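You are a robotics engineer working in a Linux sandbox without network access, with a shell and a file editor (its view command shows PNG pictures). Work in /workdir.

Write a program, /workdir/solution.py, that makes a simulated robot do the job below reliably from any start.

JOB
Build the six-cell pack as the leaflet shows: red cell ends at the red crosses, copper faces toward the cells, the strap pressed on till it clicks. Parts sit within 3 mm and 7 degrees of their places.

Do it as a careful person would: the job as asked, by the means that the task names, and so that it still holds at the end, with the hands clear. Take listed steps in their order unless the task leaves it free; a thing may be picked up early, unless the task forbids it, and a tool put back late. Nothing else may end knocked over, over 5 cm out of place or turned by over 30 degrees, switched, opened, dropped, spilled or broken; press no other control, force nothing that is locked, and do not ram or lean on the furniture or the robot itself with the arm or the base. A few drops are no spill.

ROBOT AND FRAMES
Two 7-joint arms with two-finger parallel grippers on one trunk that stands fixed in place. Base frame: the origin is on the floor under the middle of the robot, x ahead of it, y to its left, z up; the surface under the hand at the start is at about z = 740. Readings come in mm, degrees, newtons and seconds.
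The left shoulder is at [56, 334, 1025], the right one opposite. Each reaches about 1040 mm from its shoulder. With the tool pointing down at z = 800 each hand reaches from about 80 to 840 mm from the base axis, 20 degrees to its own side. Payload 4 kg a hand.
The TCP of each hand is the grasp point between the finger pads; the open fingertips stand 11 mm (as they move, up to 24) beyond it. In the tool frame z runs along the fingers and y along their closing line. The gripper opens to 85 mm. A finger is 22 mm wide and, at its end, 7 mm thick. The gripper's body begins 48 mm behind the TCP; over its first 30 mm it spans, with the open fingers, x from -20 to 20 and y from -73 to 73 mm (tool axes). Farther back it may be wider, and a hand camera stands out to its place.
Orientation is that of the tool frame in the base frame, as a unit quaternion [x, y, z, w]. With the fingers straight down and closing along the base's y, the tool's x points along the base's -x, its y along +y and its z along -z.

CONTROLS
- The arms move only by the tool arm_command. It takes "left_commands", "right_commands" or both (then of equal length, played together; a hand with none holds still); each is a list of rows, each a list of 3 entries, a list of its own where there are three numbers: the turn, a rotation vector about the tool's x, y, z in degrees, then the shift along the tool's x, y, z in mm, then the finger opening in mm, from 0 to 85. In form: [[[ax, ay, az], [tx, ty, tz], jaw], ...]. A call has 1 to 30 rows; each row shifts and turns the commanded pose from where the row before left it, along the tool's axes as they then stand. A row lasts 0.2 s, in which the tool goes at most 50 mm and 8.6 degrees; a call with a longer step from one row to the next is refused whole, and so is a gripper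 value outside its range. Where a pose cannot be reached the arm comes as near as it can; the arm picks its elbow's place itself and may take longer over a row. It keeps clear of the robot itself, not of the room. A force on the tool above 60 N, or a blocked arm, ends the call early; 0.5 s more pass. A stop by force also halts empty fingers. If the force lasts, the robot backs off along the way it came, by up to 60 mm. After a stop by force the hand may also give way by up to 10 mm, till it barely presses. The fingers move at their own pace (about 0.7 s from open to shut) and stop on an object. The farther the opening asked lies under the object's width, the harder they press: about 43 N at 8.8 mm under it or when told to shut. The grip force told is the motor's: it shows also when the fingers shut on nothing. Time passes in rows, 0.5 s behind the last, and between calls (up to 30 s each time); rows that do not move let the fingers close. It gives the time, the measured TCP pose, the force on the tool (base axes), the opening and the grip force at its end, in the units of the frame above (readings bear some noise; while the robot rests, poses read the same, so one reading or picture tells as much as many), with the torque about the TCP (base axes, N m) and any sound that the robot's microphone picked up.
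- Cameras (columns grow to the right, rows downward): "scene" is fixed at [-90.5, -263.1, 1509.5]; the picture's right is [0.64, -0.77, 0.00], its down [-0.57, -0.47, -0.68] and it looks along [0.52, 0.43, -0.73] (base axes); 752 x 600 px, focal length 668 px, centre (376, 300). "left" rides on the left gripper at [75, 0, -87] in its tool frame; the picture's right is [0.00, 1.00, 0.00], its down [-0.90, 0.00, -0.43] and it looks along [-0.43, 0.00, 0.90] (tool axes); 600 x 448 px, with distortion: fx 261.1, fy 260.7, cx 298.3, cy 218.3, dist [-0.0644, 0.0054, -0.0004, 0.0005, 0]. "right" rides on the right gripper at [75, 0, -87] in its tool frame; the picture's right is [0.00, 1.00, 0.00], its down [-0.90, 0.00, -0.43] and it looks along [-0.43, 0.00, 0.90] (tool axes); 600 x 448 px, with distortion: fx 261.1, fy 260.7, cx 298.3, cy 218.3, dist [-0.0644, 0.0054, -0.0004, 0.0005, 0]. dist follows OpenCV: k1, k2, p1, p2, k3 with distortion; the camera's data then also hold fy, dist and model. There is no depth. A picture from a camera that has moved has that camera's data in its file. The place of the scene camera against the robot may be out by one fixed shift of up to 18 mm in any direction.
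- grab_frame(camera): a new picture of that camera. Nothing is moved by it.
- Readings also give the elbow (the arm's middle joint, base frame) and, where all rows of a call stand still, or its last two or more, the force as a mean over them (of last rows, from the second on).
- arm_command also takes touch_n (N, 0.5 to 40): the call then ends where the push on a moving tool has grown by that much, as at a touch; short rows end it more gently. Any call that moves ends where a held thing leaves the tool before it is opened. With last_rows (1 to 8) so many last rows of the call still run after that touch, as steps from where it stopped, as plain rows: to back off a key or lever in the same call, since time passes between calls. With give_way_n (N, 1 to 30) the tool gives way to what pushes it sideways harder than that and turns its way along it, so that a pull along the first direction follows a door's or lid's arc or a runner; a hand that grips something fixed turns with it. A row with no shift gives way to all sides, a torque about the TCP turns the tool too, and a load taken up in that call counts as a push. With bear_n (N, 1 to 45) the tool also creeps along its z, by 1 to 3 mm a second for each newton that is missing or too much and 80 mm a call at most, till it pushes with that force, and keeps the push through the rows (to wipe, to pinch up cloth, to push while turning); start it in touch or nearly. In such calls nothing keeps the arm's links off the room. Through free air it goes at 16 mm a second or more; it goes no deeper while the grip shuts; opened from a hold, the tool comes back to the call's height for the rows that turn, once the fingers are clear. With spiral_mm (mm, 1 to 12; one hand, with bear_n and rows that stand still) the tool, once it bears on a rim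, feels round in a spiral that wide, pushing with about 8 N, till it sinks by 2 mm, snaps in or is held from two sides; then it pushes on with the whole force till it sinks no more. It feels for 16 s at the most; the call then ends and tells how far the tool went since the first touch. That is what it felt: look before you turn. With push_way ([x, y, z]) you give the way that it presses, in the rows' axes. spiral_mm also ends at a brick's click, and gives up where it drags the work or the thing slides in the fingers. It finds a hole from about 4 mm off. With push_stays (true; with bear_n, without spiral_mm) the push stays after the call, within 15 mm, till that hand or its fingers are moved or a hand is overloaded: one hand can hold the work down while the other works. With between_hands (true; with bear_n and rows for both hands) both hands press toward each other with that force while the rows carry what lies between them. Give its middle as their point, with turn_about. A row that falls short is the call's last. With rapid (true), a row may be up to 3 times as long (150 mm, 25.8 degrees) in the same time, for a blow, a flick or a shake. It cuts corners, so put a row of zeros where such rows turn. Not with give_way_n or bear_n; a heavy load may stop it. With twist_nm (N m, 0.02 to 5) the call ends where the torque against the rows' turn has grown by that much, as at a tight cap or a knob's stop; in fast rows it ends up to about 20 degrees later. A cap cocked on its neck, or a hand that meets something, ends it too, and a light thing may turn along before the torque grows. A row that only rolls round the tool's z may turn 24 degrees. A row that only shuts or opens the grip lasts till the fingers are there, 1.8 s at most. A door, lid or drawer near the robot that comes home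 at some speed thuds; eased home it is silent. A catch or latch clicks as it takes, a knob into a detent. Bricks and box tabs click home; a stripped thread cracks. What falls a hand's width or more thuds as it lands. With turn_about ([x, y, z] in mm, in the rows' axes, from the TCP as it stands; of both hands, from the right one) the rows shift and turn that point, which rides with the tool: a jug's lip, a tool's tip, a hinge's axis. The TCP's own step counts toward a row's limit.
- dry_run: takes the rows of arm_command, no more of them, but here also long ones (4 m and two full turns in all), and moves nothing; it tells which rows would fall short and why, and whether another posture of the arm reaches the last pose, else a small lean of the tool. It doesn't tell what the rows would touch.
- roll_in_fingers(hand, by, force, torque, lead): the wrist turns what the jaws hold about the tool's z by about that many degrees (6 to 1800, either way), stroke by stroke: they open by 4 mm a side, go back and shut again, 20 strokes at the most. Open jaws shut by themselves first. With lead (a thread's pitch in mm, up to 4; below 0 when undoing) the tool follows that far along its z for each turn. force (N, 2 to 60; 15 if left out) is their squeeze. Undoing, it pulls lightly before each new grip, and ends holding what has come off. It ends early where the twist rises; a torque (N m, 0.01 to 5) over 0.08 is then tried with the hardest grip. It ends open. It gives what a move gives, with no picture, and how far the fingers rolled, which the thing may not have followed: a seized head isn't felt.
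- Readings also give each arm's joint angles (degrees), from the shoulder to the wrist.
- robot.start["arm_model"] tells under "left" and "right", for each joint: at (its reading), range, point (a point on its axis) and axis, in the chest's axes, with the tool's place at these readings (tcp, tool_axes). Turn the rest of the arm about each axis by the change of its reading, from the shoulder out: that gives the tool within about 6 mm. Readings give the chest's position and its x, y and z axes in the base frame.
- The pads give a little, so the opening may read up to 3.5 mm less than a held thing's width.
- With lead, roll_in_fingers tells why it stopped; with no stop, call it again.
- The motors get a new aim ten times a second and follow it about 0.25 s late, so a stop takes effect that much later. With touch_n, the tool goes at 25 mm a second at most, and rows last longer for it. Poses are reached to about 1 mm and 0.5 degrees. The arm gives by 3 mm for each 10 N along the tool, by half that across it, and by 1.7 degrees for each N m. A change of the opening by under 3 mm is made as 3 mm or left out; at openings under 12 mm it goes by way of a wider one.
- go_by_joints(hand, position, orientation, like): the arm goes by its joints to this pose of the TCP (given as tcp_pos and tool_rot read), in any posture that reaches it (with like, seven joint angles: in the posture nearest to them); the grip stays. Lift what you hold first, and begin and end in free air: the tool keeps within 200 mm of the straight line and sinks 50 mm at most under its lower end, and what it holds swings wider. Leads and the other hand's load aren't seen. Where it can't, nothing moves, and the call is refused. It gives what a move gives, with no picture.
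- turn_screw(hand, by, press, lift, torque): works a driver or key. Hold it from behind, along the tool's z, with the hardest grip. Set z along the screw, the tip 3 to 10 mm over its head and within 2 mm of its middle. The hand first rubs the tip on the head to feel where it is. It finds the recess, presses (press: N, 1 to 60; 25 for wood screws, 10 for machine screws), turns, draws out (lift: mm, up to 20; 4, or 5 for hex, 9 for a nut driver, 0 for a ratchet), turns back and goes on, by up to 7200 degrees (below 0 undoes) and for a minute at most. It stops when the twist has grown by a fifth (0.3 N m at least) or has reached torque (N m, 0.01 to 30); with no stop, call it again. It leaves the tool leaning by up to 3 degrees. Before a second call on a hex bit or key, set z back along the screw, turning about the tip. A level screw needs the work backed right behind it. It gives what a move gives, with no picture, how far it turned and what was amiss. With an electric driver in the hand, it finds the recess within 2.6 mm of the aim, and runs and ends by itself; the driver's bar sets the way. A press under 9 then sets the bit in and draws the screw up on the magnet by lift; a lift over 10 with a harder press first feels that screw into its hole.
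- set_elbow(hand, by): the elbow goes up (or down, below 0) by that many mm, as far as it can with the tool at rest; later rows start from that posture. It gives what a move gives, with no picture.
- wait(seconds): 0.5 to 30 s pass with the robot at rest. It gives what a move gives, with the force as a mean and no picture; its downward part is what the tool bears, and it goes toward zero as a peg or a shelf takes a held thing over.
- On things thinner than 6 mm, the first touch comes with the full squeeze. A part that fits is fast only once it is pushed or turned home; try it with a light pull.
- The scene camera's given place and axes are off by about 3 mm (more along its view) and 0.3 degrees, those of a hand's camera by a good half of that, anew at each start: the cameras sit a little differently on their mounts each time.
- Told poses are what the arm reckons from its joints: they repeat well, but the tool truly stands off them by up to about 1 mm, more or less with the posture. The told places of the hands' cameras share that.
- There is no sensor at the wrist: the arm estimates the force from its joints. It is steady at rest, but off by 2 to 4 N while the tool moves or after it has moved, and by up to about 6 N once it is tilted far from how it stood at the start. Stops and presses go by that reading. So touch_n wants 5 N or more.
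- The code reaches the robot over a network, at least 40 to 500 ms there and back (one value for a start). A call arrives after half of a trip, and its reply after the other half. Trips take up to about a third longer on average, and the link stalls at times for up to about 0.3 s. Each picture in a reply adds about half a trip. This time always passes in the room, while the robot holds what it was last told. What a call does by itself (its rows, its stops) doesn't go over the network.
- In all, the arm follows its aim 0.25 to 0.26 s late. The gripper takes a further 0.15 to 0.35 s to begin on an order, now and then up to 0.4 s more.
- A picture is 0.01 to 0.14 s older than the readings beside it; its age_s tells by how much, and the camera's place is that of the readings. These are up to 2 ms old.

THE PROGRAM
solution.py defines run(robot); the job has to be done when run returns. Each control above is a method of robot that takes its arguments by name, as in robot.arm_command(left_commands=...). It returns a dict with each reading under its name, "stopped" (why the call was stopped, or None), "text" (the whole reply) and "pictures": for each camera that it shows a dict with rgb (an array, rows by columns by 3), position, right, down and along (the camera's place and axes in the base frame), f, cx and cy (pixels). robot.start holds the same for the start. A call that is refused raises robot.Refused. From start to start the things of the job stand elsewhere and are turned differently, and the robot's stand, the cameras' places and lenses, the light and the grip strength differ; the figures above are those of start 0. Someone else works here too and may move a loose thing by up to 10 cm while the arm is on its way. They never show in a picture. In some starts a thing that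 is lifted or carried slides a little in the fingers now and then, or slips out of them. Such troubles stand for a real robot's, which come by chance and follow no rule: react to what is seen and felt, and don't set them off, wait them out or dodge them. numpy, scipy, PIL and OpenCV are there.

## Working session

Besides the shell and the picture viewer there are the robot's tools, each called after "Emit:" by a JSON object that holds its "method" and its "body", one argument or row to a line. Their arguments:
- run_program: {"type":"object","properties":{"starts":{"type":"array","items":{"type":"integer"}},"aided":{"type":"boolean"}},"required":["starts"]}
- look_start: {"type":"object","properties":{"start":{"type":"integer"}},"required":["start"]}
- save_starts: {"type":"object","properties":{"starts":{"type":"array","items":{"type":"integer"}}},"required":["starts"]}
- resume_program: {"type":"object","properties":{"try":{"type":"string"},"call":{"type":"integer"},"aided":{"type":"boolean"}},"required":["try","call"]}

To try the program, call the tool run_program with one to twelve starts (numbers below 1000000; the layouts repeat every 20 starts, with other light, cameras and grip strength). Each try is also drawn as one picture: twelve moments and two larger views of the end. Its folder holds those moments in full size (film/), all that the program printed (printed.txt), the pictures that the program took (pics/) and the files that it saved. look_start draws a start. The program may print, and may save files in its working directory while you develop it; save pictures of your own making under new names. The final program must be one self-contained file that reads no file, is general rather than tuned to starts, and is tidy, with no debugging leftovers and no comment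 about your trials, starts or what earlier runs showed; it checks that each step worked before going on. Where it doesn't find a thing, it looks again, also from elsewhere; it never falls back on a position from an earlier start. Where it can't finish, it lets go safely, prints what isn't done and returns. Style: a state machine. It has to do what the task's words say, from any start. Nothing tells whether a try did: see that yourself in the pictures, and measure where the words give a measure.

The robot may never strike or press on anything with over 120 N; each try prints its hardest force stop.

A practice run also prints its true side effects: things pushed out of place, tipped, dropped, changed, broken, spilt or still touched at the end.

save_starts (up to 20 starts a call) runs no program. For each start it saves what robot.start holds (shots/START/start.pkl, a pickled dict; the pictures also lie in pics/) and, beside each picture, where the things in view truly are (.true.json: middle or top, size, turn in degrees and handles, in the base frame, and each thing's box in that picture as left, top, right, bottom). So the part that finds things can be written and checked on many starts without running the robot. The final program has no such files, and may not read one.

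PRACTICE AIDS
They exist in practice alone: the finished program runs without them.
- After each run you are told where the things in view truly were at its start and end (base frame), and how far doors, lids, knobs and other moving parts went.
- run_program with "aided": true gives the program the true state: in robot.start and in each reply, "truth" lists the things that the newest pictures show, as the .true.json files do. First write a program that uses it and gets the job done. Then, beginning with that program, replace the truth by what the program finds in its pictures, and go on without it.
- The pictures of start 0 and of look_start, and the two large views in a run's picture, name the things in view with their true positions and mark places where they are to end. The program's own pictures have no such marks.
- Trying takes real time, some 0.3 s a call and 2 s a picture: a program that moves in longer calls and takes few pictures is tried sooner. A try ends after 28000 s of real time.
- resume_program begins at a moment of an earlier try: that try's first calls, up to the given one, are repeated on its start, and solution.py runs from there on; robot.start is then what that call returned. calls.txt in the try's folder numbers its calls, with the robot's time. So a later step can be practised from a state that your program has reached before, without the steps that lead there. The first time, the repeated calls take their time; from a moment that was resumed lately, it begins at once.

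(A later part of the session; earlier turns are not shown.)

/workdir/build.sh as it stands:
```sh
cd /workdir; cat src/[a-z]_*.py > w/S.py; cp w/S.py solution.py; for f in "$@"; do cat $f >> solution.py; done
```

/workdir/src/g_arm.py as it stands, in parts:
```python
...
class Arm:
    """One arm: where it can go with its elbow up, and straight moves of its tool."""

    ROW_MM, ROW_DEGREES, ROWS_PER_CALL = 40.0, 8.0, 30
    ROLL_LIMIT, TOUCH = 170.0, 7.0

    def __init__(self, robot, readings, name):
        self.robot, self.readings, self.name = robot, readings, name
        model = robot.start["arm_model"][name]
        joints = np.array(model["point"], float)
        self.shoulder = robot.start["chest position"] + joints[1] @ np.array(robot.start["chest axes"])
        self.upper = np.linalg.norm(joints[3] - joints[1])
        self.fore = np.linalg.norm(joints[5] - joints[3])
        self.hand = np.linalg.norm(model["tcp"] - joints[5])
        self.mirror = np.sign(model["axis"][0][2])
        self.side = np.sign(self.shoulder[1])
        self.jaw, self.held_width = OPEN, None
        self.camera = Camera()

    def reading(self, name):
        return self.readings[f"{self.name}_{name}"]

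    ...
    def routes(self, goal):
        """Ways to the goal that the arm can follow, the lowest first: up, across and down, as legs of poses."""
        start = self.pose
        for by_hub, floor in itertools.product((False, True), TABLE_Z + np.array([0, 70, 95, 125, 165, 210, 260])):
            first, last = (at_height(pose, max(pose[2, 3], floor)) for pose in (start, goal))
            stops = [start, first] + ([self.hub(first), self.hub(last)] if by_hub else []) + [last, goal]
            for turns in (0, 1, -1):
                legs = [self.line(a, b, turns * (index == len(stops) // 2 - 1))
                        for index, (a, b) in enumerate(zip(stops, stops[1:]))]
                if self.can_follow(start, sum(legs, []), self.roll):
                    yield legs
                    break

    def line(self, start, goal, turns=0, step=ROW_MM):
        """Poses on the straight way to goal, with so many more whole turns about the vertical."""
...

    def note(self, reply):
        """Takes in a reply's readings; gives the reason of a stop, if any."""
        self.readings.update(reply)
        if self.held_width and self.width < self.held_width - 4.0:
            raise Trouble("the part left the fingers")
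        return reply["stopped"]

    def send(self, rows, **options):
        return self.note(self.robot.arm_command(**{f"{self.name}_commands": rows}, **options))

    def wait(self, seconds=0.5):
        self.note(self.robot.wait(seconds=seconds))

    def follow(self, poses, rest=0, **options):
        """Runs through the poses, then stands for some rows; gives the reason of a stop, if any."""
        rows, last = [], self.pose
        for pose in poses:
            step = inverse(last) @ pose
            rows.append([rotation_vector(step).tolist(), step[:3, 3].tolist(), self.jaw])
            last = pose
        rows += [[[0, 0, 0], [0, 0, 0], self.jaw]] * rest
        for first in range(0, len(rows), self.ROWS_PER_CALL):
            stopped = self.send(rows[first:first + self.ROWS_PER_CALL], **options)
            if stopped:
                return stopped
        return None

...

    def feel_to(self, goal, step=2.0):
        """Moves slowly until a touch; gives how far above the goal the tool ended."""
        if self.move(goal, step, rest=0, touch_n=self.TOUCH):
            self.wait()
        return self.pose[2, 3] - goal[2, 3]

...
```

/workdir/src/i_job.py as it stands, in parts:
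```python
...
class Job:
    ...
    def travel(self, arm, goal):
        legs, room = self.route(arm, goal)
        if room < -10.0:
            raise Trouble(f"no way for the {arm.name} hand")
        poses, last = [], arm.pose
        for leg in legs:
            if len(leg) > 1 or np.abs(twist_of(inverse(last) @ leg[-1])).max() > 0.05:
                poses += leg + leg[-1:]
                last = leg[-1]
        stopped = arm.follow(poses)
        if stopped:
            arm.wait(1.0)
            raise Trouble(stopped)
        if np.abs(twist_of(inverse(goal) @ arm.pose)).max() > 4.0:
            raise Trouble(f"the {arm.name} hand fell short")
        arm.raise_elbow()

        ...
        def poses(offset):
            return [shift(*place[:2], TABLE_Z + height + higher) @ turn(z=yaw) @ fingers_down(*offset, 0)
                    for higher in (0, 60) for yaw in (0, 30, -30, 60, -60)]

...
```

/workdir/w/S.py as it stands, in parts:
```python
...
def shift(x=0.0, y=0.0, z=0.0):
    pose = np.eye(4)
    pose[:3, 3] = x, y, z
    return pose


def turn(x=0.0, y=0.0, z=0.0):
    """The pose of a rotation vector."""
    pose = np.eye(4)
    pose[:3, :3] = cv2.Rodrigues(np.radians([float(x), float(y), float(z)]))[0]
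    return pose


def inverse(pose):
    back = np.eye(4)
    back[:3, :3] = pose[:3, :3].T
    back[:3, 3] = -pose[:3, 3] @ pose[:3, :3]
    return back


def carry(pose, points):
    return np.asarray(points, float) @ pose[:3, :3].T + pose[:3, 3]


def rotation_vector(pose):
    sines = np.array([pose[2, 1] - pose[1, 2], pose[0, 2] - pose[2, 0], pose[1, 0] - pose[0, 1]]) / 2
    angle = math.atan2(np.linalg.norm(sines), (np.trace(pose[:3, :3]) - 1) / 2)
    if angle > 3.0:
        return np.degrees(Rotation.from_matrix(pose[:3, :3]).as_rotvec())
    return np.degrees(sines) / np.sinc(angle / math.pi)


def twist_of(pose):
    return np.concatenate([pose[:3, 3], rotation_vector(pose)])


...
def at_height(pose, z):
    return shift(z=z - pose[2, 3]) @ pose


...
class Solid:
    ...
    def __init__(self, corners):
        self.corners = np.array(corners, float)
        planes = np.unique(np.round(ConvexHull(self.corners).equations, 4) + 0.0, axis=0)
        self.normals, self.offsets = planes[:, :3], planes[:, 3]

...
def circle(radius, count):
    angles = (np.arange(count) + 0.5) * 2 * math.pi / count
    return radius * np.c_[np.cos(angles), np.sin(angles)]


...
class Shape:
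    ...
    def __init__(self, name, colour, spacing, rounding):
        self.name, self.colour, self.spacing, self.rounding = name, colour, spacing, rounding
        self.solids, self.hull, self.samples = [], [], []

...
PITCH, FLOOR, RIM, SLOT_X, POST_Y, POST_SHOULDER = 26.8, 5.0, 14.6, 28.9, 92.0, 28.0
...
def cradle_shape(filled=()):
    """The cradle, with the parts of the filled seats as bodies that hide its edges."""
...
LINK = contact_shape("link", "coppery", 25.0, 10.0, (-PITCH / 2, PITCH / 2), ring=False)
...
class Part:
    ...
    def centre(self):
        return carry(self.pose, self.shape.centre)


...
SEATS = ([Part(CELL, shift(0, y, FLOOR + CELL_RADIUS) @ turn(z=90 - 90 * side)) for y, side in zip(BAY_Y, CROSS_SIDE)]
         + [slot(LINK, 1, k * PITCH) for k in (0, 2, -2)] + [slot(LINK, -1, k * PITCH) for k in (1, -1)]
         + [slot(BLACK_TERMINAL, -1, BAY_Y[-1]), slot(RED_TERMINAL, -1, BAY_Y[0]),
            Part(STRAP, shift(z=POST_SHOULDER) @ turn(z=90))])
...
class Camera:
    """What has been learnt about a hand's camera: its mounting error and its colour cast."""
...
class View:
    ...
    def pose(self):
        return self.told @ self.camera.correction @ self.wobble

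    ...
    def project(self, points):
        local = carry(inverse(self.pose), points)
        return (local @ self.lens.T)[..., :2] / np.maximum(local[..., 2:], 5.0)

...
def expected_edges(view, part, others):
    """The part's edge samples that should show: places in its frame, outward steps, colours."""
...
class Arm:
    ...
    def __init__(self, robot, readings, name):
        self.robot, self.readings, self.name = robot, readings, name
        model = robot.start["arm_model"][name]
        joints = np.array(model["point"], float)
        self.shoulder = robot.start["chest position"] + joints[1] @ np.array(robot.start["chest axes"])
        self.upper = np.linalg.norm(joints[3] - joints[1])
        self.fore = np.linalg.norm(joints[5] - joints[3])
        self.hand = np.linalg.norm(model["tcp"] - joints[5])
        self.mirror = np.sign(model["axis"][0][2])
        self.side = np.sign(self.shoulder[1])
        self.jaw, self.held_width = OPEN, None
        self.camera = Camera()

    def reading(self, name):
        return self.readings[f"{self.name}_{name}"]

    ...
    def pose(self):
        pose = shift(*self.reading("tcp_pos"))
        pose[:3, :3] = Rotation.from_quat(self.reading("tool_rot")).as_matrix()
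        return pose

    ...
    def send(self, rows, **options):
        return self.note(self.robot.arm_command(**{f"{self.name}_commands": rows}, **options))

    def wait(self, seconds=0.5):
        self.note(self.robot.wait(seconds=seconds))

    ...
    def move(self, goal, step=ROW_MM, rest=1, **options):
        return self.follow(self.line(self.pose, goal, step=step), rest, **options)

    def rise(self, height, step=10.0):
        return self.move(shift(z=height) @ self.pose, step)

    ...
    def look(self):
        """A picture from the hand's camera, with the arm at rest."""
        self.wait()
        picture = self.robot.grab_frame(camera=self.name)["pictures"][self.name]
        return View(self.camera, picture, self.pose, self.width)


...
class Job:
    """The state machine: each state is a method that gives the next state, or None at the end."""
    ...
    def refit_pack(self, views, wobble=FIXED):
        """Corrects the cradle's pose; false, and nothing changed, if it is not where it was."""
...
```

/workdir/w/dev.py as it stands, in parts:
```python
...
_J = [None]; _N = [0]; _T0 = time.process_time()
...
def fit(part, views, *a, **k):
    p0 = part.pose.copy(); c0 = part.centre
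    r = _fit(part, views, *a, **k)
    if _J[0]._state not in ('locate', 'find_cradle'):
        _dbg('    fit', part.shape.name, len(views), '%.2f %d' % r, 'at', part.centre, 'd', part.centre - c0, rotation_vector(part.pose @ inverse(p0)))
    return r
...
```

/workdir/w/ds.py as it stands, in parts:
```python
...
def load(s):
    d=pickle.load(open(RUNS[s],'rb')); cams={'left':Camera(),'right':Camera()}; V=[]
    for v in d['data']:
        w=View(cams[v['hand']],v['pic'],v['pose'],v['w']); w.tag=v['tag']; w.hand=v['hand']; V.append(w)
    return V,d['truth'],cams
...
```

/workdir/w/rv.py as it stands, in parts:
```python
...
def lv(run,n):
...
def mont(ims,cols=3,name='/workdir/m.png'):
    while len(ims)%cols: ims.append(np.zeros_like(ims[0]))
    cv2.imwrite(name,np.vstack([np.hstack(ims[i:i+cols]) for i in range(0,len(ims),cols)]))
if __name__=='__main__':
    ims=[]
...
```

View /workdir/m.png

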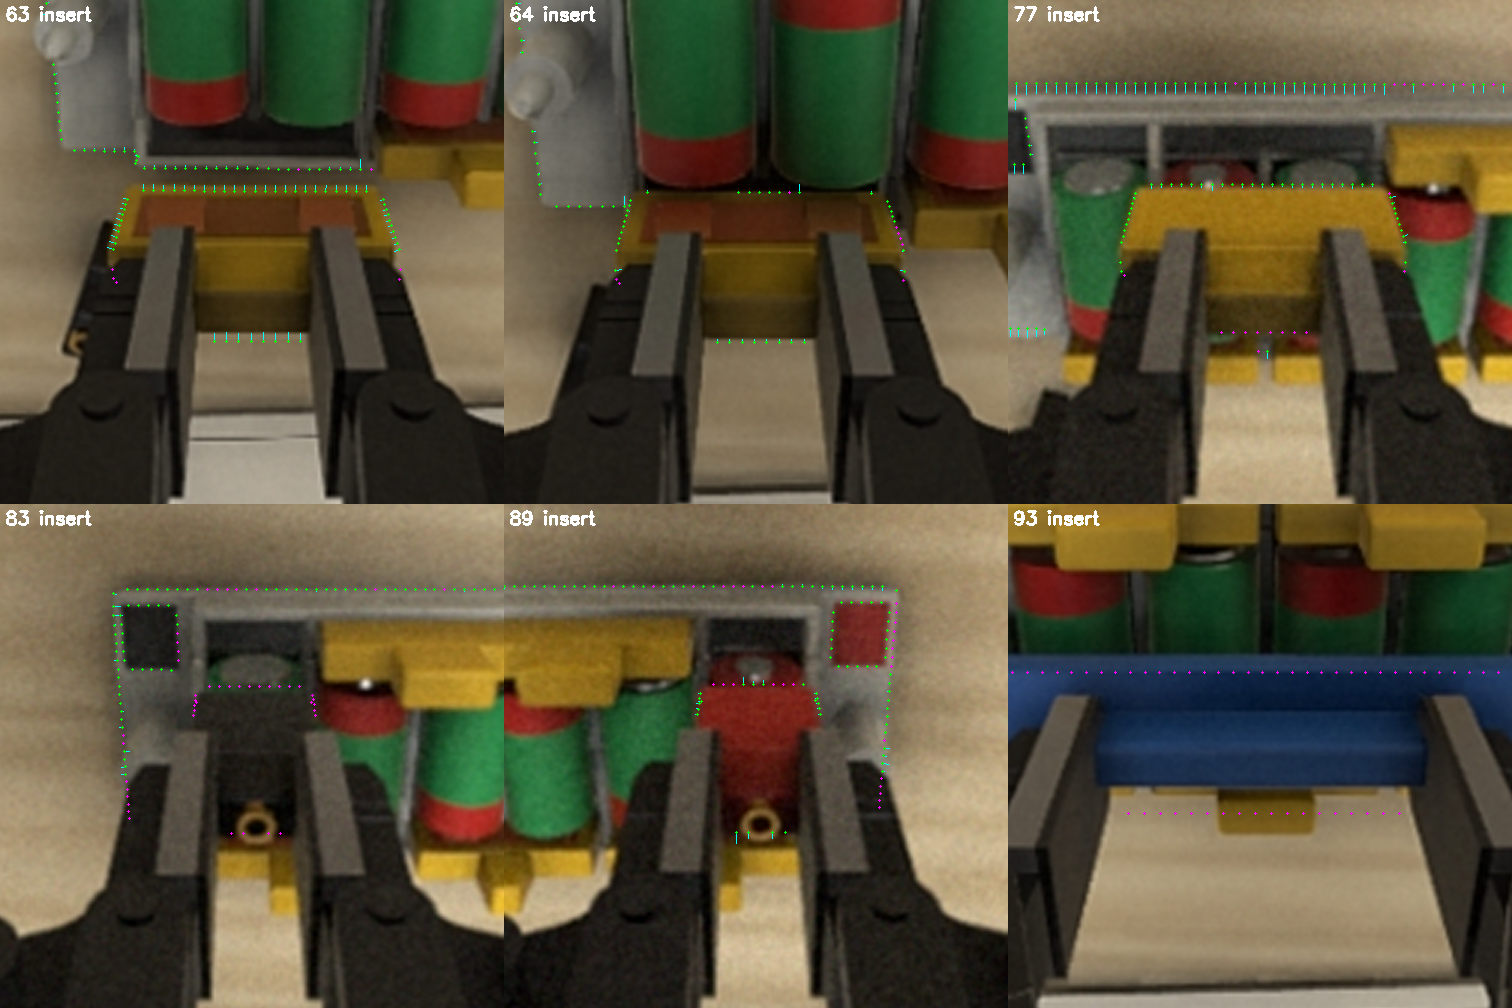

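```bash
cd /workdir && cat > w/x1.py <<'E'

def restore(robot, run, n):
    import glob
    d = pickle.load(open(sorted(glob.glob('/workdir/runs/%03d_*' % run))[0] + '/v%03d.pkl' % n, 'rb'))
    return d
def run(robot):
    j = Job.__new__(Job); _J[0] = j; j._state = 'x'
    start = pickle.load(open('/workdir/shots/1/start.pkl', 'rb'))
    for k in ('arm_model',):
        robot.start.setdefault(k, start[k])
    for k in ('chest position', 'chest axes'):
        robot.start.setdefault(k, start[k])
    j.__init__(robot)
    d = STATE
    arm = [a for a in j.arms if a.name == 'left'][0]
    arm.wait()
    arm.jaw = 0.0
    arm.camera.correction = np.array(d['corr']); arm.camera.casts = [np.array(c) for c in d['casts']]
    j.pack = Part(cradle_shape([SEATS[i] for i in d['filled']]), np.array(d['pack'])); j.filled = [SEATS[i] for i in d['filled']]
    in_hand = np.array(d['in_hand'])
    Z = [[0, 0, 0], [0, 0, 0], 0.0]
    p0 = arm.pose
    out = []
    for k in range(10):
        dz = 7.5 if k % 2 == 0 else -7.5
        arm.send([[[0, 0, 0], [0, 0, dz / 3], 0.0]] * 3, **({'touch_n': 7.0} if k >= 6 else {}))
        out.append(np.r_[arm.pose[:3, 3] - p0[:3, 3], rotation_vector(arm.pose @ inverse(p0))])
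    print('updown'); print(np.array(out))
    out = []
    for k in range(4):
        arm.send([Z]); out.append(np.r_[arm.pose[:3, 3] - p0[:3, 3], rotation_vector(arm.pose @ inverse(p0))])
    for k in range(8):
        arm.send([[[0, 0, 0], [0, 0.25, 0], 0.0]]); out.append(np.r_[arm.pose[:3, 3] - p0[:3, 3], rotation_vector(arm.pose @ inverse(p0))])
    print('zero, small'); print(np.array(out))
    arm.move(p0)
    for off in ((1.5, 1.5), (-1.5, 1.5), (-1.5, -1.5), (1.5, -1.5), (3, 0), (0, 3)):
        v = arm.look(); j.refit_pack([v])
        tool = j.pack.pose @ shift(*off) @ SEATS[8].pose @ inverse(in_hand)
        arm.move(shift(z=14) @ tool, 6.0)
        t0 = j.readings['clock']
        arm.send([Z] * 5, bear_n=10.0, spiral_mm=4.0)
        print(off, 'pack', j.pack.pose[:2, 3], 'end', arm.pose[:3, 3] - tool[:3, 3], rotation_vector(arm.pose @ inverse(tool)), 'dt %.1f' % (j.readings['clock'] - t0), arm.reading('force'), j.readings['stopped'])
        if off == (1.5, 1.5): print(j.readings['text'])
        arm.rise(14, 3.0); arm.move(shift(z=42) @ tool, 8.0)
    v = arm.look(); j.refit_pack([v]); print(j.pack.pose[:2, 3])
E
python - <<'E'
import pickle,numpy as np
d=pickle.load(open('/workdir/runs/010_start1/v063.pkl','rb'))
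s=pickle.load(open('/workdir/shots/1/start.pkl','rb'))
D={k:(np.array(d[k]).tolist()) for k in ('corr','casts','pack','filled','in_hand')}
t=open('/workdir/w/x1.py').read().replace("pickle.load(open('/workdir/shots/1/start.pkl', 'rb'))",repr({k:s[k] for k in ('arm_model','chest position','chest axes')}))
open('/workdir/w/x1b.py','w').write('\nSTATE = '+repr(D)+'\n'+t)
E
bash build.sh w/dev.py w/x1b.py; python -c "import solution"; rm -f log.txt
```

```text
(no output)
```

Emit:
{"method": "resume_program", "body": {
  "try": "010_start1",
  "call": 333,
  "aided": true
}}

```text
start 1: the program ran to its end; ended at 658 s after 62 calls; force stops 0; side effects: rp link3 is still touched; picture: runs/011_start1/film.png
truly, at the start (base frame, mm): green cell middle [384.0, 116.0, 759.0], turned -90.0 degrees; green cell middle [384.0, 70.0, 759.0], turned -90.0 degrees; green cell middle [384.0, 24.0, 759.0], turned -90.0 degrees; green cell middle [384.0, -22.0, 759.0], turned -90.0 degrees; green cell middle [383.0, -68.0, 759.0], turned -90.0 degrees; green cell middle [383.0, -111.0, 759.0], turned -90.0 degrees; cell link middle [334.0, 221.0, 758.0], turned -66.0 degrees; cell link middle [295.0, 148.0, 758.0], turned -148.0 degrees; cell link middle [508.0, 214.0, 766.0], turned 47.0 degrees; cell link middle [495.0, 158.0, 766.0], turned 171.0 degrees; cell link middle [341.0, -231.0, 758.0], turned -50.0 degrees; red terminal middle [505.0, -242.0, 759.0], turned 4.0 degrees; black terminal middle [584.0, -102.0, 759.0], turned -20.0 degrees; cell strap middle [325.0, -10.0, 749.0], turned -90.0 degrees; aerial tube middle [486.0, 289.0, 797.0], turned -90.0 degrees; tall blue damper stay middle [550.0, 291.0, 774.0], turned -90.0 degrees
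truly, at the end (base frame, mm): green cell middle [508.0, 33.0, 756.0], turned -95.0 degrees; green cell middle [510.0, 60.0, 756.0], turned 85.0 degrees; green cell middle [499.0, -73.0, 756.0], turned -94.0 degrees; green cell middle [504.0, -20.0, 756.0], turned -95.0 degrees; green cell middle [501.0, -47.0, 756.0], turned 86.0 degrees; green cell middle [506.0, 6.0, 756.0], turned 85.0 degrees; cell link middle [532.0, -9.0, 763.0], turned 85.0 degrees; cell link middle [536.0, 44.0, 763.0], turned 85.0 degrees; cell link middle [528.0, -59.0, 805.0], turned 85.0 degrees; cell link middle [341.0, -231.0, 758.0], turned -50.0 degrees; red terminal middle [505.0, -242.0, 759.0], turned 4.0 degrees; black terminal middle [584.0, -102.0, 759.0], turned -20.0 degrees; cell strap middle [325.0, -10.0, 749.0], turned -90.0 degrees; cell cradle middle [504.0, -7.0, 759.0], turned -95.0 degrees; cell board middle [384.0, 2.0, 746.0], turned -90.0 degrees; terminal board middle [462.0, -205.0, 746.0], turned -90.0 degrees
0.1   0.11  0.    0.  ]
 [ 0.1   0.2   0.1   0.11  0.    0.11]
 [ 0.1   0.2   0.1   0.11  0.    0.11]
 [ 0.1   0.2   0.1   0.    0.    0.  ]
 [ 0.1   0.2   0.1  -0.    0.    0.11]
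 [ 0.3   1.6   0.1  -0.    0.    0.11]
 [ 0.2   1.5   0.   -0.    0.    0.11]
 [ 0.2   1.5   0.    0.11  0.    0.11]
 [ 0.2   1.5   0.   -0.    0.    0.11]]
(1.5, 1.5) pack [510.3  -11.07] end [-0.98 -0.13  0.23] [-0.14 -0.   -1.08] dt 18.2 [-2.5, -4.3, 7.4] None
clock: 589.5
left_tcp_pos: [539.7, -63.3, 794.5]
left_tool_rot: [0.009, 1.0, -0.001, 0.002]
left_force: [-2.5, -4.3, 7.4]
left_mean force: [0.02, -0.2, 6.83]
left_wrist_torque: [-0.02, 0.14, 0.13]
left_gripper_width: 20.0
left_grip_force: 43.4
left_joint angles: [30.2, 57.6, -20.3, 64.0, 19.6, 61.3, 129.9]
left_elbow: [369.1, 157.0, 1252.0]
right_tcp_pos: [330.1, -519.3, 1060.0]
right_tool_rot: [0.041, 0.999, 0.0, 0.0]
right_force: [1.0, -2.0, 0.3]
right_mean force: [1.07, -1.94, 0.22]
right_wrist_torque: [0.23, 0.05, 0.22]
right_gripper_width: 85.1
right_grip_force: 0.1
right_joint angles: [-5.3, 3.0, 31.8, 101.3, -1.6, 76.2, -147.2]
right_elbow: [85.0, -339.0, 1445.0]
left joints allow a turn about the tool's z of: [60.0, -350.0]
the left tool went since the first touch: [-0.9, -0.6, -0.2]
chest position: [-0.2, -0.1, 1024.8]
chest axes: [[1.0, 0.0, 0.0002], [0.0, 1.0, 0.0001], [-0.0002, -0.0001, 1.0]]
(-1.5, 1.5) pack [511.19  -6.63] end [ 0.46 -0.01  0.16] [-0.13  0.23  0.19] dt 3.0 [0.5, -0.9, 0.9] stopped in row 5 (left hand): it sank and bears again, or is held from two sides; the commanded pose is now the measured one
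(-1.5, -1.5) pack [509.86  -5.88] end [-2.62  3.16  0.39] [ 0.35 -0.   -1.26] dt 8.3 [-0.5, 0.6, 0.3] stopped in row 5 (left hand): it sank and bears again, or is held from two sides; the commanded pose is now the measured one
(1.5, -1.5) pack [506.1   -3.44] end [-2.6  -1.67 -0.04] [ 0.13 -0.2  -0.03] dt 5.2 [0.2, -0.3, 0.5] stopped in row 5 (left hand): it sank and bears again, or is held from two sides; the commanded pose is now the measured one
(3, 0) pack [505.52  -6.6 ] end [-4.88  0.53 -0.52] [ 0.5   0.82 -0.13] dt 7.0 [0.3, -0.3, 0.3] stopped in row 5 (left hand): it sank and bears again, or is held from two sides; the commanded pose is now the measured one
(0, 3) pack [503.52  -5.97] end [ 0.07 -3.5  -0.52] [-0.07  0.28 -0.07] dt 6.7 [-0.7, -1.3, 0.5] stopped in row 5 (left hand): it sank and bears again, or is held from two sides; the commanded pose is now the measured one
[503.13  -7.18]
```

```bash
cd /workdir && head -26 runs/011_start1/printed.txt; grep -v "^\[.*fit\|view" runs/011_start1/log.txt | cut -c1-200 | head -20
```

```text
updown
[[ 0.2  -0.3  -7.7   0.11  0.    0.  ]
 [ 0.   -0.5   0.1   0.    0.    0.  ]
 [ 0.1  -0.2  -8.    0.11  0.    0.11]
 [ 0.3  -0.4   0.2   0.    0.    0.  ]
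 [-0.2   0.   -7.3   0.11  0.    0.11]
 [ 0.    0.    0.3  -0.    0.    0.11]
 [ 0.2  -0.2  -7.3   0.11  0.    0.11]
 [-0.2   0.2   0.7  -0.    0.    0.11]
 [ 0.    0.   -7.9   0.11  0.    0.11]
 [ 0.2   0.1   0.2   0.    0.    0.  ]]
zero, small
[[ 0.2   0.2   0.1  -0.    0.    0.11]
 [ 0.1   0.2   0.   -0.    0.    0.11]
 [ 0.1   0.2   0.1   0.    0.    0.  ]
 [ 0.1   0.2   0.1   0.11  0.    0.  ]
 [ 0.1   0.2   0.1   0.11  0.    0.11]
 [ 0.1   0.2   0.1   0.11  0.    0.11]
 [ 0.1   0.2   0.1   0.    0.    0.  ]
 [ 0.1   0.2   0.1  -0.    0.    0.11]
 [ 0.3   1.6   0.1  -0.    0.    0.11]
 [ 0.2   1.5   0.   -0.    0.    0.11]
 [ 0.2   1.5   0.    0.11  0.    0.11]
 [ 0.2   1.5   0.   -0.    0.    0.11]]
(1.5, 1.5) pack [510.3  -11.07] end [-0.98 -0.13  0.23] [-0.14 -0.   -1.08] dt 18.2 [-2.5, -4.3, 7.4] None
clock: 589.5
[ 569.1]     truth [('cell cradle', [512.0, -10.0, 759.0], -90.0)]
[ 594.2]     truth [('cell cradle', [513.0, -6.0, 759.0], -90.0)]
[ 596.4]     stopped: stopped in row 5 (left hand): it sank and bears again, or is held from two sides; the commanded pose is now th [] w 20.0 F [0.5, -0.9, 0.9]
[ 603.9]     truth [('cell cradle', [511.0, -5.0, 759.0], -91.0)]
[ 606.1]     stopped: stopped in row 5 (left hand): it sank and bears again, or is held from two sides; the commanded pose is now th [] w 20.0 F [-0.5, 0.6, 0.3]
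[ 618.9]     truth [('cell cradle', [507.0, -3.0, 759.0], -92.0)]
[ 621.0]     stopped: stopped in row 5 (left hand): it sank and bears again, or is held from two sides; the commanded pose is now th [] w 20.0 F [0.2, -0.3, 0.5]
[ 630.7]     truth [('cell cradle', [507.0, -6.0, 759.0], -93.0)]
[ 632.9]     stopped: stopped in row 5 (left hand): it sank and bears again, or is held from two sides; the commanded pose is now th [] w 20.0 F [0.3, -0.3, 0.3]
[ 644.4]     truth [('cell cradle', [505.0, -6.0, 759.0], -94.0)]
[ 646.5]     stopped: stopped in row 5 (left hand): it sank and bears again, or is held from two sides; the commanded pose is now th [] w 20.0 F [-0.7, -1.3, 0.5]
[ 657.7]     truth [('cell cradle', [504.0, -7.0, 759.0], -95.0)]
```

```bash
cd /workdir
python - <<'E'
p='src/g_arm.py'; s=open(p).read()
s=s.replace("""        self.camera = Camera()

    def reading""","""        self.camera = Camera()
        self.aim = self.pose

    def reading""")
s=s.replace("""    def note(self, reply):
        \"\"\"Takes in a reply's readings; gives the reason of a stop, if any.\"\"\"
        self.readings.update(reply)
""","""    def note(self, reply):
        \"\"\"Takes in a reply's readings; gives the reason of a stop, if any.

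        Rows start from the commanded pose, around which the measured one scatters: small
        differences correct the aim only in part.
        \"\"\"
        self.readings.update(reply)
        errors = np.r_[self.pose[:3, 3] - self.aim[:3, 3], rotation_vector(self.pose @ inverse(self.aim))]
        errors *= np.where(np.abs(errors) > (1.0 if reply["stopped"] else 2.5), 1.0, 0.2)
        self.aim = shift(*(self.aim[:3, 3] + errors[:3])) @ turn(*rotation_vector(turn(*errors[3:]) @ self.aim))
""")
a=s.index("    def send(self, rows"); b=s.index("    def wait(self")
s=s[:a]+s[b:]
a=s.index("        rows, last = [], self.pose"); b=s.index("    def feel_to")
s=s[:a]+'''        poses = poses + (poses[-1:] or [self.aim]) * rest
        for first in range(0, len(poses), self.ROWS_PER_CALL):
            batch = poses[first:first + self.ROWS_PER_CALL]
            steps = [inverse(a) @ b for a, b in zip([self.aim] + batch, batch)]
            rows = [[rotation_vector(step).round(4).tolist(), step[:3, 3].round(4).tolist(), self.jaw] for step in steps]
            reply = self.robot.arm_command(**{f"{self.name}_commands": rows}, **options)
            self.aim = batch[-1]
            if self.note(reply):
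                return reply["stopped"]
        return None

    def move(self, goal, step=ROW_MM, rest=1, **options):
        return self.follow(self.line(self.aim, goal, step=step), rest, **options)

    def rise(self, height, step=10.0):
        return self.move(shift(z=height) @ self.aim, step)

'''+s[b:]
s=s.replace("        start = self.pose\n        for by_hub","        start = self.aim\n        for by_hub")
s=s.replace("ROW_MM, ROW_DEGREES, ROWS_PER_CALL = 40.0, 8.0, 30","ROW_MM, ROW_DEGREES, ROWS_PER_CALL = 40.0, 7.5, 30")
open(p,'w').write(s)
p='src/i_job.py'; s=open(p).read()
s=s.replace("poses, last = [], arm.pose","poses, last = [], arm.aim")
open(p,'w').write(s)

t=open('w/x1b.py').read()
a=t.index("    Z = [[0, 0, 0]")
t=t[:a]+'''    in_hand = shift(z=0.8) @ in_hand
    seat = SEATS[8].pose
    def measure():
        v = arm.look()
        fit(j.pack, [v], [], (15, 15, 1.0, .1, .1, 10))
        return v
    v = measure()
    part = Part(LINK, v.tool @ in_hand); fit(part, [v], [], (3.0, 0.3, 0.3, 0.3, 1.0, 1.0), v.tool); in_hand = inverse(v.tool) @ part.pose
    print('pack', twist_of(j.pack.pose), 'link', twist_of(in_hand))
    rim = RIM - FLOOR
    def T(off, z): return j.pack.pose @ shift(*off, z) @ seat @ inverse(in_hand)
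    def gap(): return arm.pose[2, 3] - T((0, 0), 0)[2, 3]
    def straight(off, f):
        arm.move(T(off, rim + 3), 8.0)
        arm.move(T(off, 3.0), 1.5, rest=0, touch_n=f)
    def sweep(off, f):
        arm.move(T(off, rim + 3), 8.0)
        P = [T(np.add(off, r * np.array([math.cos(k * math.pi / 3), math.sin(k * math.pi / 3)])), rim + 1.0 - 4.5 * k / 23) for k in range(24) for r in [1.6]]
        if not arm.follow(P, touch_n=f):
            arm.move(T(off, 3.0), 1.5, rest=0, touch_n=f)
    def corner(off, f):
        base = j.pack.pose @ shift(*off) @ seat
        # link frame: x along, y to copper (inward); low end = the one toward the cradle's middle
        end = 1.0 if (base[:3, 0] @ (j.pack.pose[:3, 3] - base[:3, 3])) > 0 else -1.0
        def P(along, out, z, share):
            vertex = np.array([25.0 * end, -4.5, 0.0])
            return base @ shift(*(vertex + (along * end, -out, z))) @ turn(x=7.0 * share, y=11.0 * end * share) @ shift(*-vertex) @ inverse(in_hand)
        arm.move(P(-3.0, -1.5, rim + 4, 1), 6.0)
        path = arm.line(arm.aim, P(-3.0, -1.5, rim - 2.5, 1), step=2.0)
        path += arm.line(path[-1], P(1.2, 1.7, rim - 2.5, 1), step=1.5) + [P(1.2, 1.7, rim - 2.5, 1)]
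        path += [P(1.2 - 0.3 * s, 1.7 - 0.5 * s, rim - 2.5, 1 - s) for s in np.linspace(0.1, 1, 10)]
        path += arm.line(path[-1], P(0.9, 1.2, 3.0, 0), step=1.5)
        arm.follow(path, touch_n=f)
    for name, fn, f, offs in PLAN:
        fn = locals()[fn]; line = ''
        for off in offs:
            p0 = j.pack.pose.copy()
            fn(off, f); g = gap()
            arm.move(at_height(arm.aim, T(off, rim + 3)[2, 3]), 4.0, rest=0); arm.move(T((0, 0), 42), 12.0); v = measure()
            d = twist_of(inverse(p0) @ j.pack.pose)
            part = Part(LINK, v.tool @ in_hand); c0 = part.centre; fit(part, [v], [], (3.0, 0.3, 0.3, 0.3, 1.0, 1.0), v.tool)
            line += '%s %.1f (%.1f,%.1f,%.1f|%.1f) ' % (off, g, d[0], d[1], d[5], (part.centre - c0)[0])
        print(name, line)
G = [(x, 0) for x in (-1.8, -1.2, -.6, 0, .6, 1.2, 1.8)] + [(0, y) for y in (-1.2, -.6, .6, 1.2)]
H = [(x, y) for x in (-1.5, 0, 1.5) for y in (-1.5, 0, 1.5)]
PLAN = [('s7', 'straight', 7.0, G), ('s18', 'straight', 18.0, G), ('sweep', 'sweep', 15.0, H), ('corner', 'corner', 12.0, H)]
'''
open('w/x2.py','w').write(t)
E
bash build.sh w/dev.py w/x2.py; python -c "import solution"; rm -f log.txt
```

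```text
(no output)
```

Emit:
{"method": "resume_program", "body": {
  "try": "010_start1",
  "call": 333,
  "aided": true
}}

```text
start 1: the program ran to its end; ended at 921 s after 252 calls; force stops 0; side effects: rp link3 is still touched; picture: runs/012_start1/film.png
truly, at the start (base frame, mm): green cell middle [384.0, 116.0, 759.0], turned -90.0 degrees; green cell middle [384.0, 70.0, 759.0], turned -90.0 degrees; green cell middle [384.0, 24.0, 759.0], turned -90.0 degrees; green cell middle [384.0, -22.0, 759.0], turned -90.0 degrees; green cell middle [383.0, -68.0, 759.0], turned -90.0 degrees; green cell middle [383.0, -111.0, 759.0], turned -90.0 degrees; cell link middle [334.0, 221.0, 758.0], turned -66.0 degrees; cell link middle [295.0, 148.0, 758.0], turned -148.0 degrees; cell link middle [508.0, 214.0, 766.0], turned 47.0 degrees; cell link middle [495.0, 158.0, 766.0], turned 171.0 degrees; cell link middle [341.0, -231.0, 758.0], turned -50.0 degrees; red terminal middle [505.0, -242.0, 759.0], turned 4.0 degrees; black terminal middle [584.0, -102.0, 759.0], turned -20.0 degrees; cell strap middle [325.0, -10.0, 749.0], turned -90.0 degrees; aerial tube middle [486.0, 289.0, 797.0], turned -90.0 degrees; tall blue damper stay middle [550.0, 291.0, 774.0], turned -90.0 degrees
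truly, at the end (base frame, mm): green cell middle [520.0, 29.0, 756.0], turned -86.0 degrees; green cell middle [518.0, 55.0, 756.0], turned 94.0 degrees; green cell middle [528.0, -78.0, 756.0], turned -86.0 degrees; green cell middle [525.0, -24.0, 756.0], turned -86.0 degrees; green cell middle [526.0, -52.0, 756.0], turned 94.0 degrees; green cell middle [523.0, 2.0, 756.0], turned 95.0 degrees; cell link middle [551.0, -9.0, 763.0], turned 94.0 degrees; cell link middle [547.0, 44.0, 763.0], turned 94.0 degrees; cell link middle [552.0, -66.0, 806.0], turned 93.0 degrees; cell link middle [341.0, -231.0, 758.0], turned -50.0 degrees; red terminal middle [505.0, -242.0, 759.0], turned 4.0 degrees; black terminal middle [584.0, -102.0, 759.0], turned -20.0 degrees; cell strap middle [325.0, -10.0, 749.0], turned -90.0 degrees; cell cradle middle [523.0, -11.0, 759.0], turned -86.0 degrees; leaflet middle [733.0, -68.0, 873.0], turned -88.0 degrees; terminal board middle [462.0, -205.0, 746.0], turned -90.0 degrees
pack [510.35 -11.   739.15   0.04   0.12   0.04] link [   0.98   -0.29   50.62 -126.86 -127.29    0.4 ]
s7 (-1.8, 0) 2.7 (-0.5,0.1,-0.2|0.5) (-1.2, 0) 3.1 (-0.1,0.0,-0.2|0.1) (-0.6, 0) 7.7 (-0.1,0.0,0.1|0.3) (0, 0) 8.5 (-0.1,-0.1,0.1|0.1) (0.6, 0) 8.0 (-0.2,-0.1,-0.0|-0.2) (1.2, 0) 9.5 (0.5,-0.1,-0.2|0.3) (1.8, 0) 10.5 (-0.2,0.1,0.1|0.2) (0, -1.2) 9.1 (-0.1,-0.1,-0.1|-0.1) (0, -0.6) 8.1 (0.2,-0.2,-0.2|-0.0) (0, 0.6) 8.6 (-0.1,0.2,0.2|0.4) (0, 1.2) 2.6 (0.4,0.0,-0.2|0.5) 
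s18 (-1.8, 0) 9.6 (-0.4,0.3,0.2|0.1) (-1.2, 0) 3.0 (0.2,-0.2,-0.2|0.3) (-0.6, 0) 2.8 (-0.4,-0.0,0.1|0.2) (0, 0) 8.7 (0.4,-0.1,-0.0|0.2) (0.6, 0) 8.5 (-0.1,0.3,0.1|0.5) (1.2, 0) 8.7 (0.4,-0.4,-0.1|-0.0) (1.8, 0) 9.3 (0.3,-0.1,0.2|0.5) (0, -1.2) 8.3 (0.2,-0.2,-0.1|0.7) (0, -0.6) 8.5 (0.1,-0.3,-0.0|0.4) (0, 0.6) 1.5 (-0.2,-0.0,0.0|0.0) (0, 1.2) 2.4 (0.1,0.4,0.5|0.2) 
sweep (-1.5, -1.5) 2.8 (-0.6,-2.3,-0.5|0.4) (-1.5, 0) 2.9 (-0.7,-0.7,-0.1|0.2) (-1.5, 1.5) 3.1 (-0.9,0.6,-0.1|0.4) (0, -1.5) 2.9 (0.5,-2.4,-0.0|0.1) (0, 0) 3.2 (0.5,-1.2,0.1|0.5) (0, 1.5) 3.6 (0.4,0.3,0.1|0.1) (1.5, -1.5) 8.0 (1.5,-2.2,0.4|0.1) (1.5, 0) 2.1 (1.8,-1.0,0.3|0.5) (1.5, 1.5) 3.3 (1.6,0.0,0.4|0.4) 
corner (-1.5, -1.5) 8.4 (-0.4,-0.1,-0.1|-0.1) (-1.5, 0) 7.8 (-1.0,1.1,-0.4|0.2) (-1.5, 1.5) 3.1 (-0.0,2.2,0.2|0.2) (0, -1.5) 8.3 (0.7,-0.7,-0.1|0.2) (0, 0) 2.9 (0.9,0.0,0.6|0.5) (0, 1.5) 3.6 (1.1,2.2,0.6|0.1) (1.5, -1.5) 9.8 (3.1,2.1,0.9|0.4) (1.5, 0) 9.4 (1.6,0.0,0.8|0.2) (1.5, 1.5) 3.3 (1.9,1.6,0.8|0.1)
```

```bash
cd /workdir/w && cat >> rv.py <<'E'
def wire(v,lines,centre,rx,ry,sc,gain=1.0):
    img=np.clip(255*(np.maximum(v.rgb,0)*gain/v.level*0.7)**0.7,0,255).astype(np.uint8)[...,::-1]
    c=v.project(np.array([centre]))[0]; x0,y0=(c-(rx,ry)).astype(int)
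    M=np.array([[sc,0,-x0*sc],[0,sc,-y0*sc]],float)
    out=cv2.warpAffine(img,M,(2*rx*sc,2*ry*sc),flags=cv2.INTER_CUBIC)
    for pts,col in lines:
        for p in v.project(pts):
            cv2.circle(out,tuple(np.round(M@np.r_[p,1]).astype(int)),1,col,-1)
    return out
def seg(pose,a,b,d=2.0):
    a,b=np.array(a,float),np.array(b,float); return carry(pose,np.linspace(a,b,2+int(np.linalg.norm(b-a)/d)))
E
sed -i "s/^if __name__=='__main__':/def main():/" rv.py; echo "if __name__=='__main__': main()" >> rv.py
cat > t8.py <<'E'
from rv import *
np.set_printoptions(suppress=True,precision=2,linewidth=170)
ims=[]
for n in (63,57):
    v=lv(10,n); p=v.pack; fit(p,[v],[v.held],(15,15,1,.1,.1,10)); print(twist_of(p.pose))
    h=v.held; r=fit(h,[v],[],(3,2,1,.3,1,1),v.tool); print(r,twist_of(inverse(v.tool)@h.pose))
    L=[]
    for w in range(7):
        y=(3-w)*PITCH
        for e in (-1.3,1.3):
            L.append((seg(p.pose,(-24,y+e,RIM+2),(24,y+e,RIM+2),4),(0,255,255)))
            if w%2==0: L.append((seg(p.pose,(24,y+e,RIM),(35,y+e,RIM),2),(255,255,0)))
    for x in (34.4,36.8,-34.4,-36.8): L.append((seg(p.pose,(x,-82,RIM),(x,82,RIM),4),(255,0,255)))
    for q in (p,h):
        pts=expected_edges(v,q,[h] if q is p else [])[0]; L.append((carry(q.pose,pts),(0,0,255)))
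    ims.append(wire(v,L,h.centre+(-22,-30*np.sign(h.centre[1]+10)*0,-5),125,62,6))
mont(ims,1)
E
python t8.py
```

```text
[510.48 -11.22 739.09   0.04   0.12   0.03]
(np.float64(0.9285714285714286), 52) [   1.44   -0.78   50.03 -127.03 -127.13    0.48]
[510.64 -11.08 739.41  -0.01   0.13   0.05]
(np.float64(0.9285714285714286), 52) [   1.01   -0.58   49.2  -127.12 -127.28    0.18]
```

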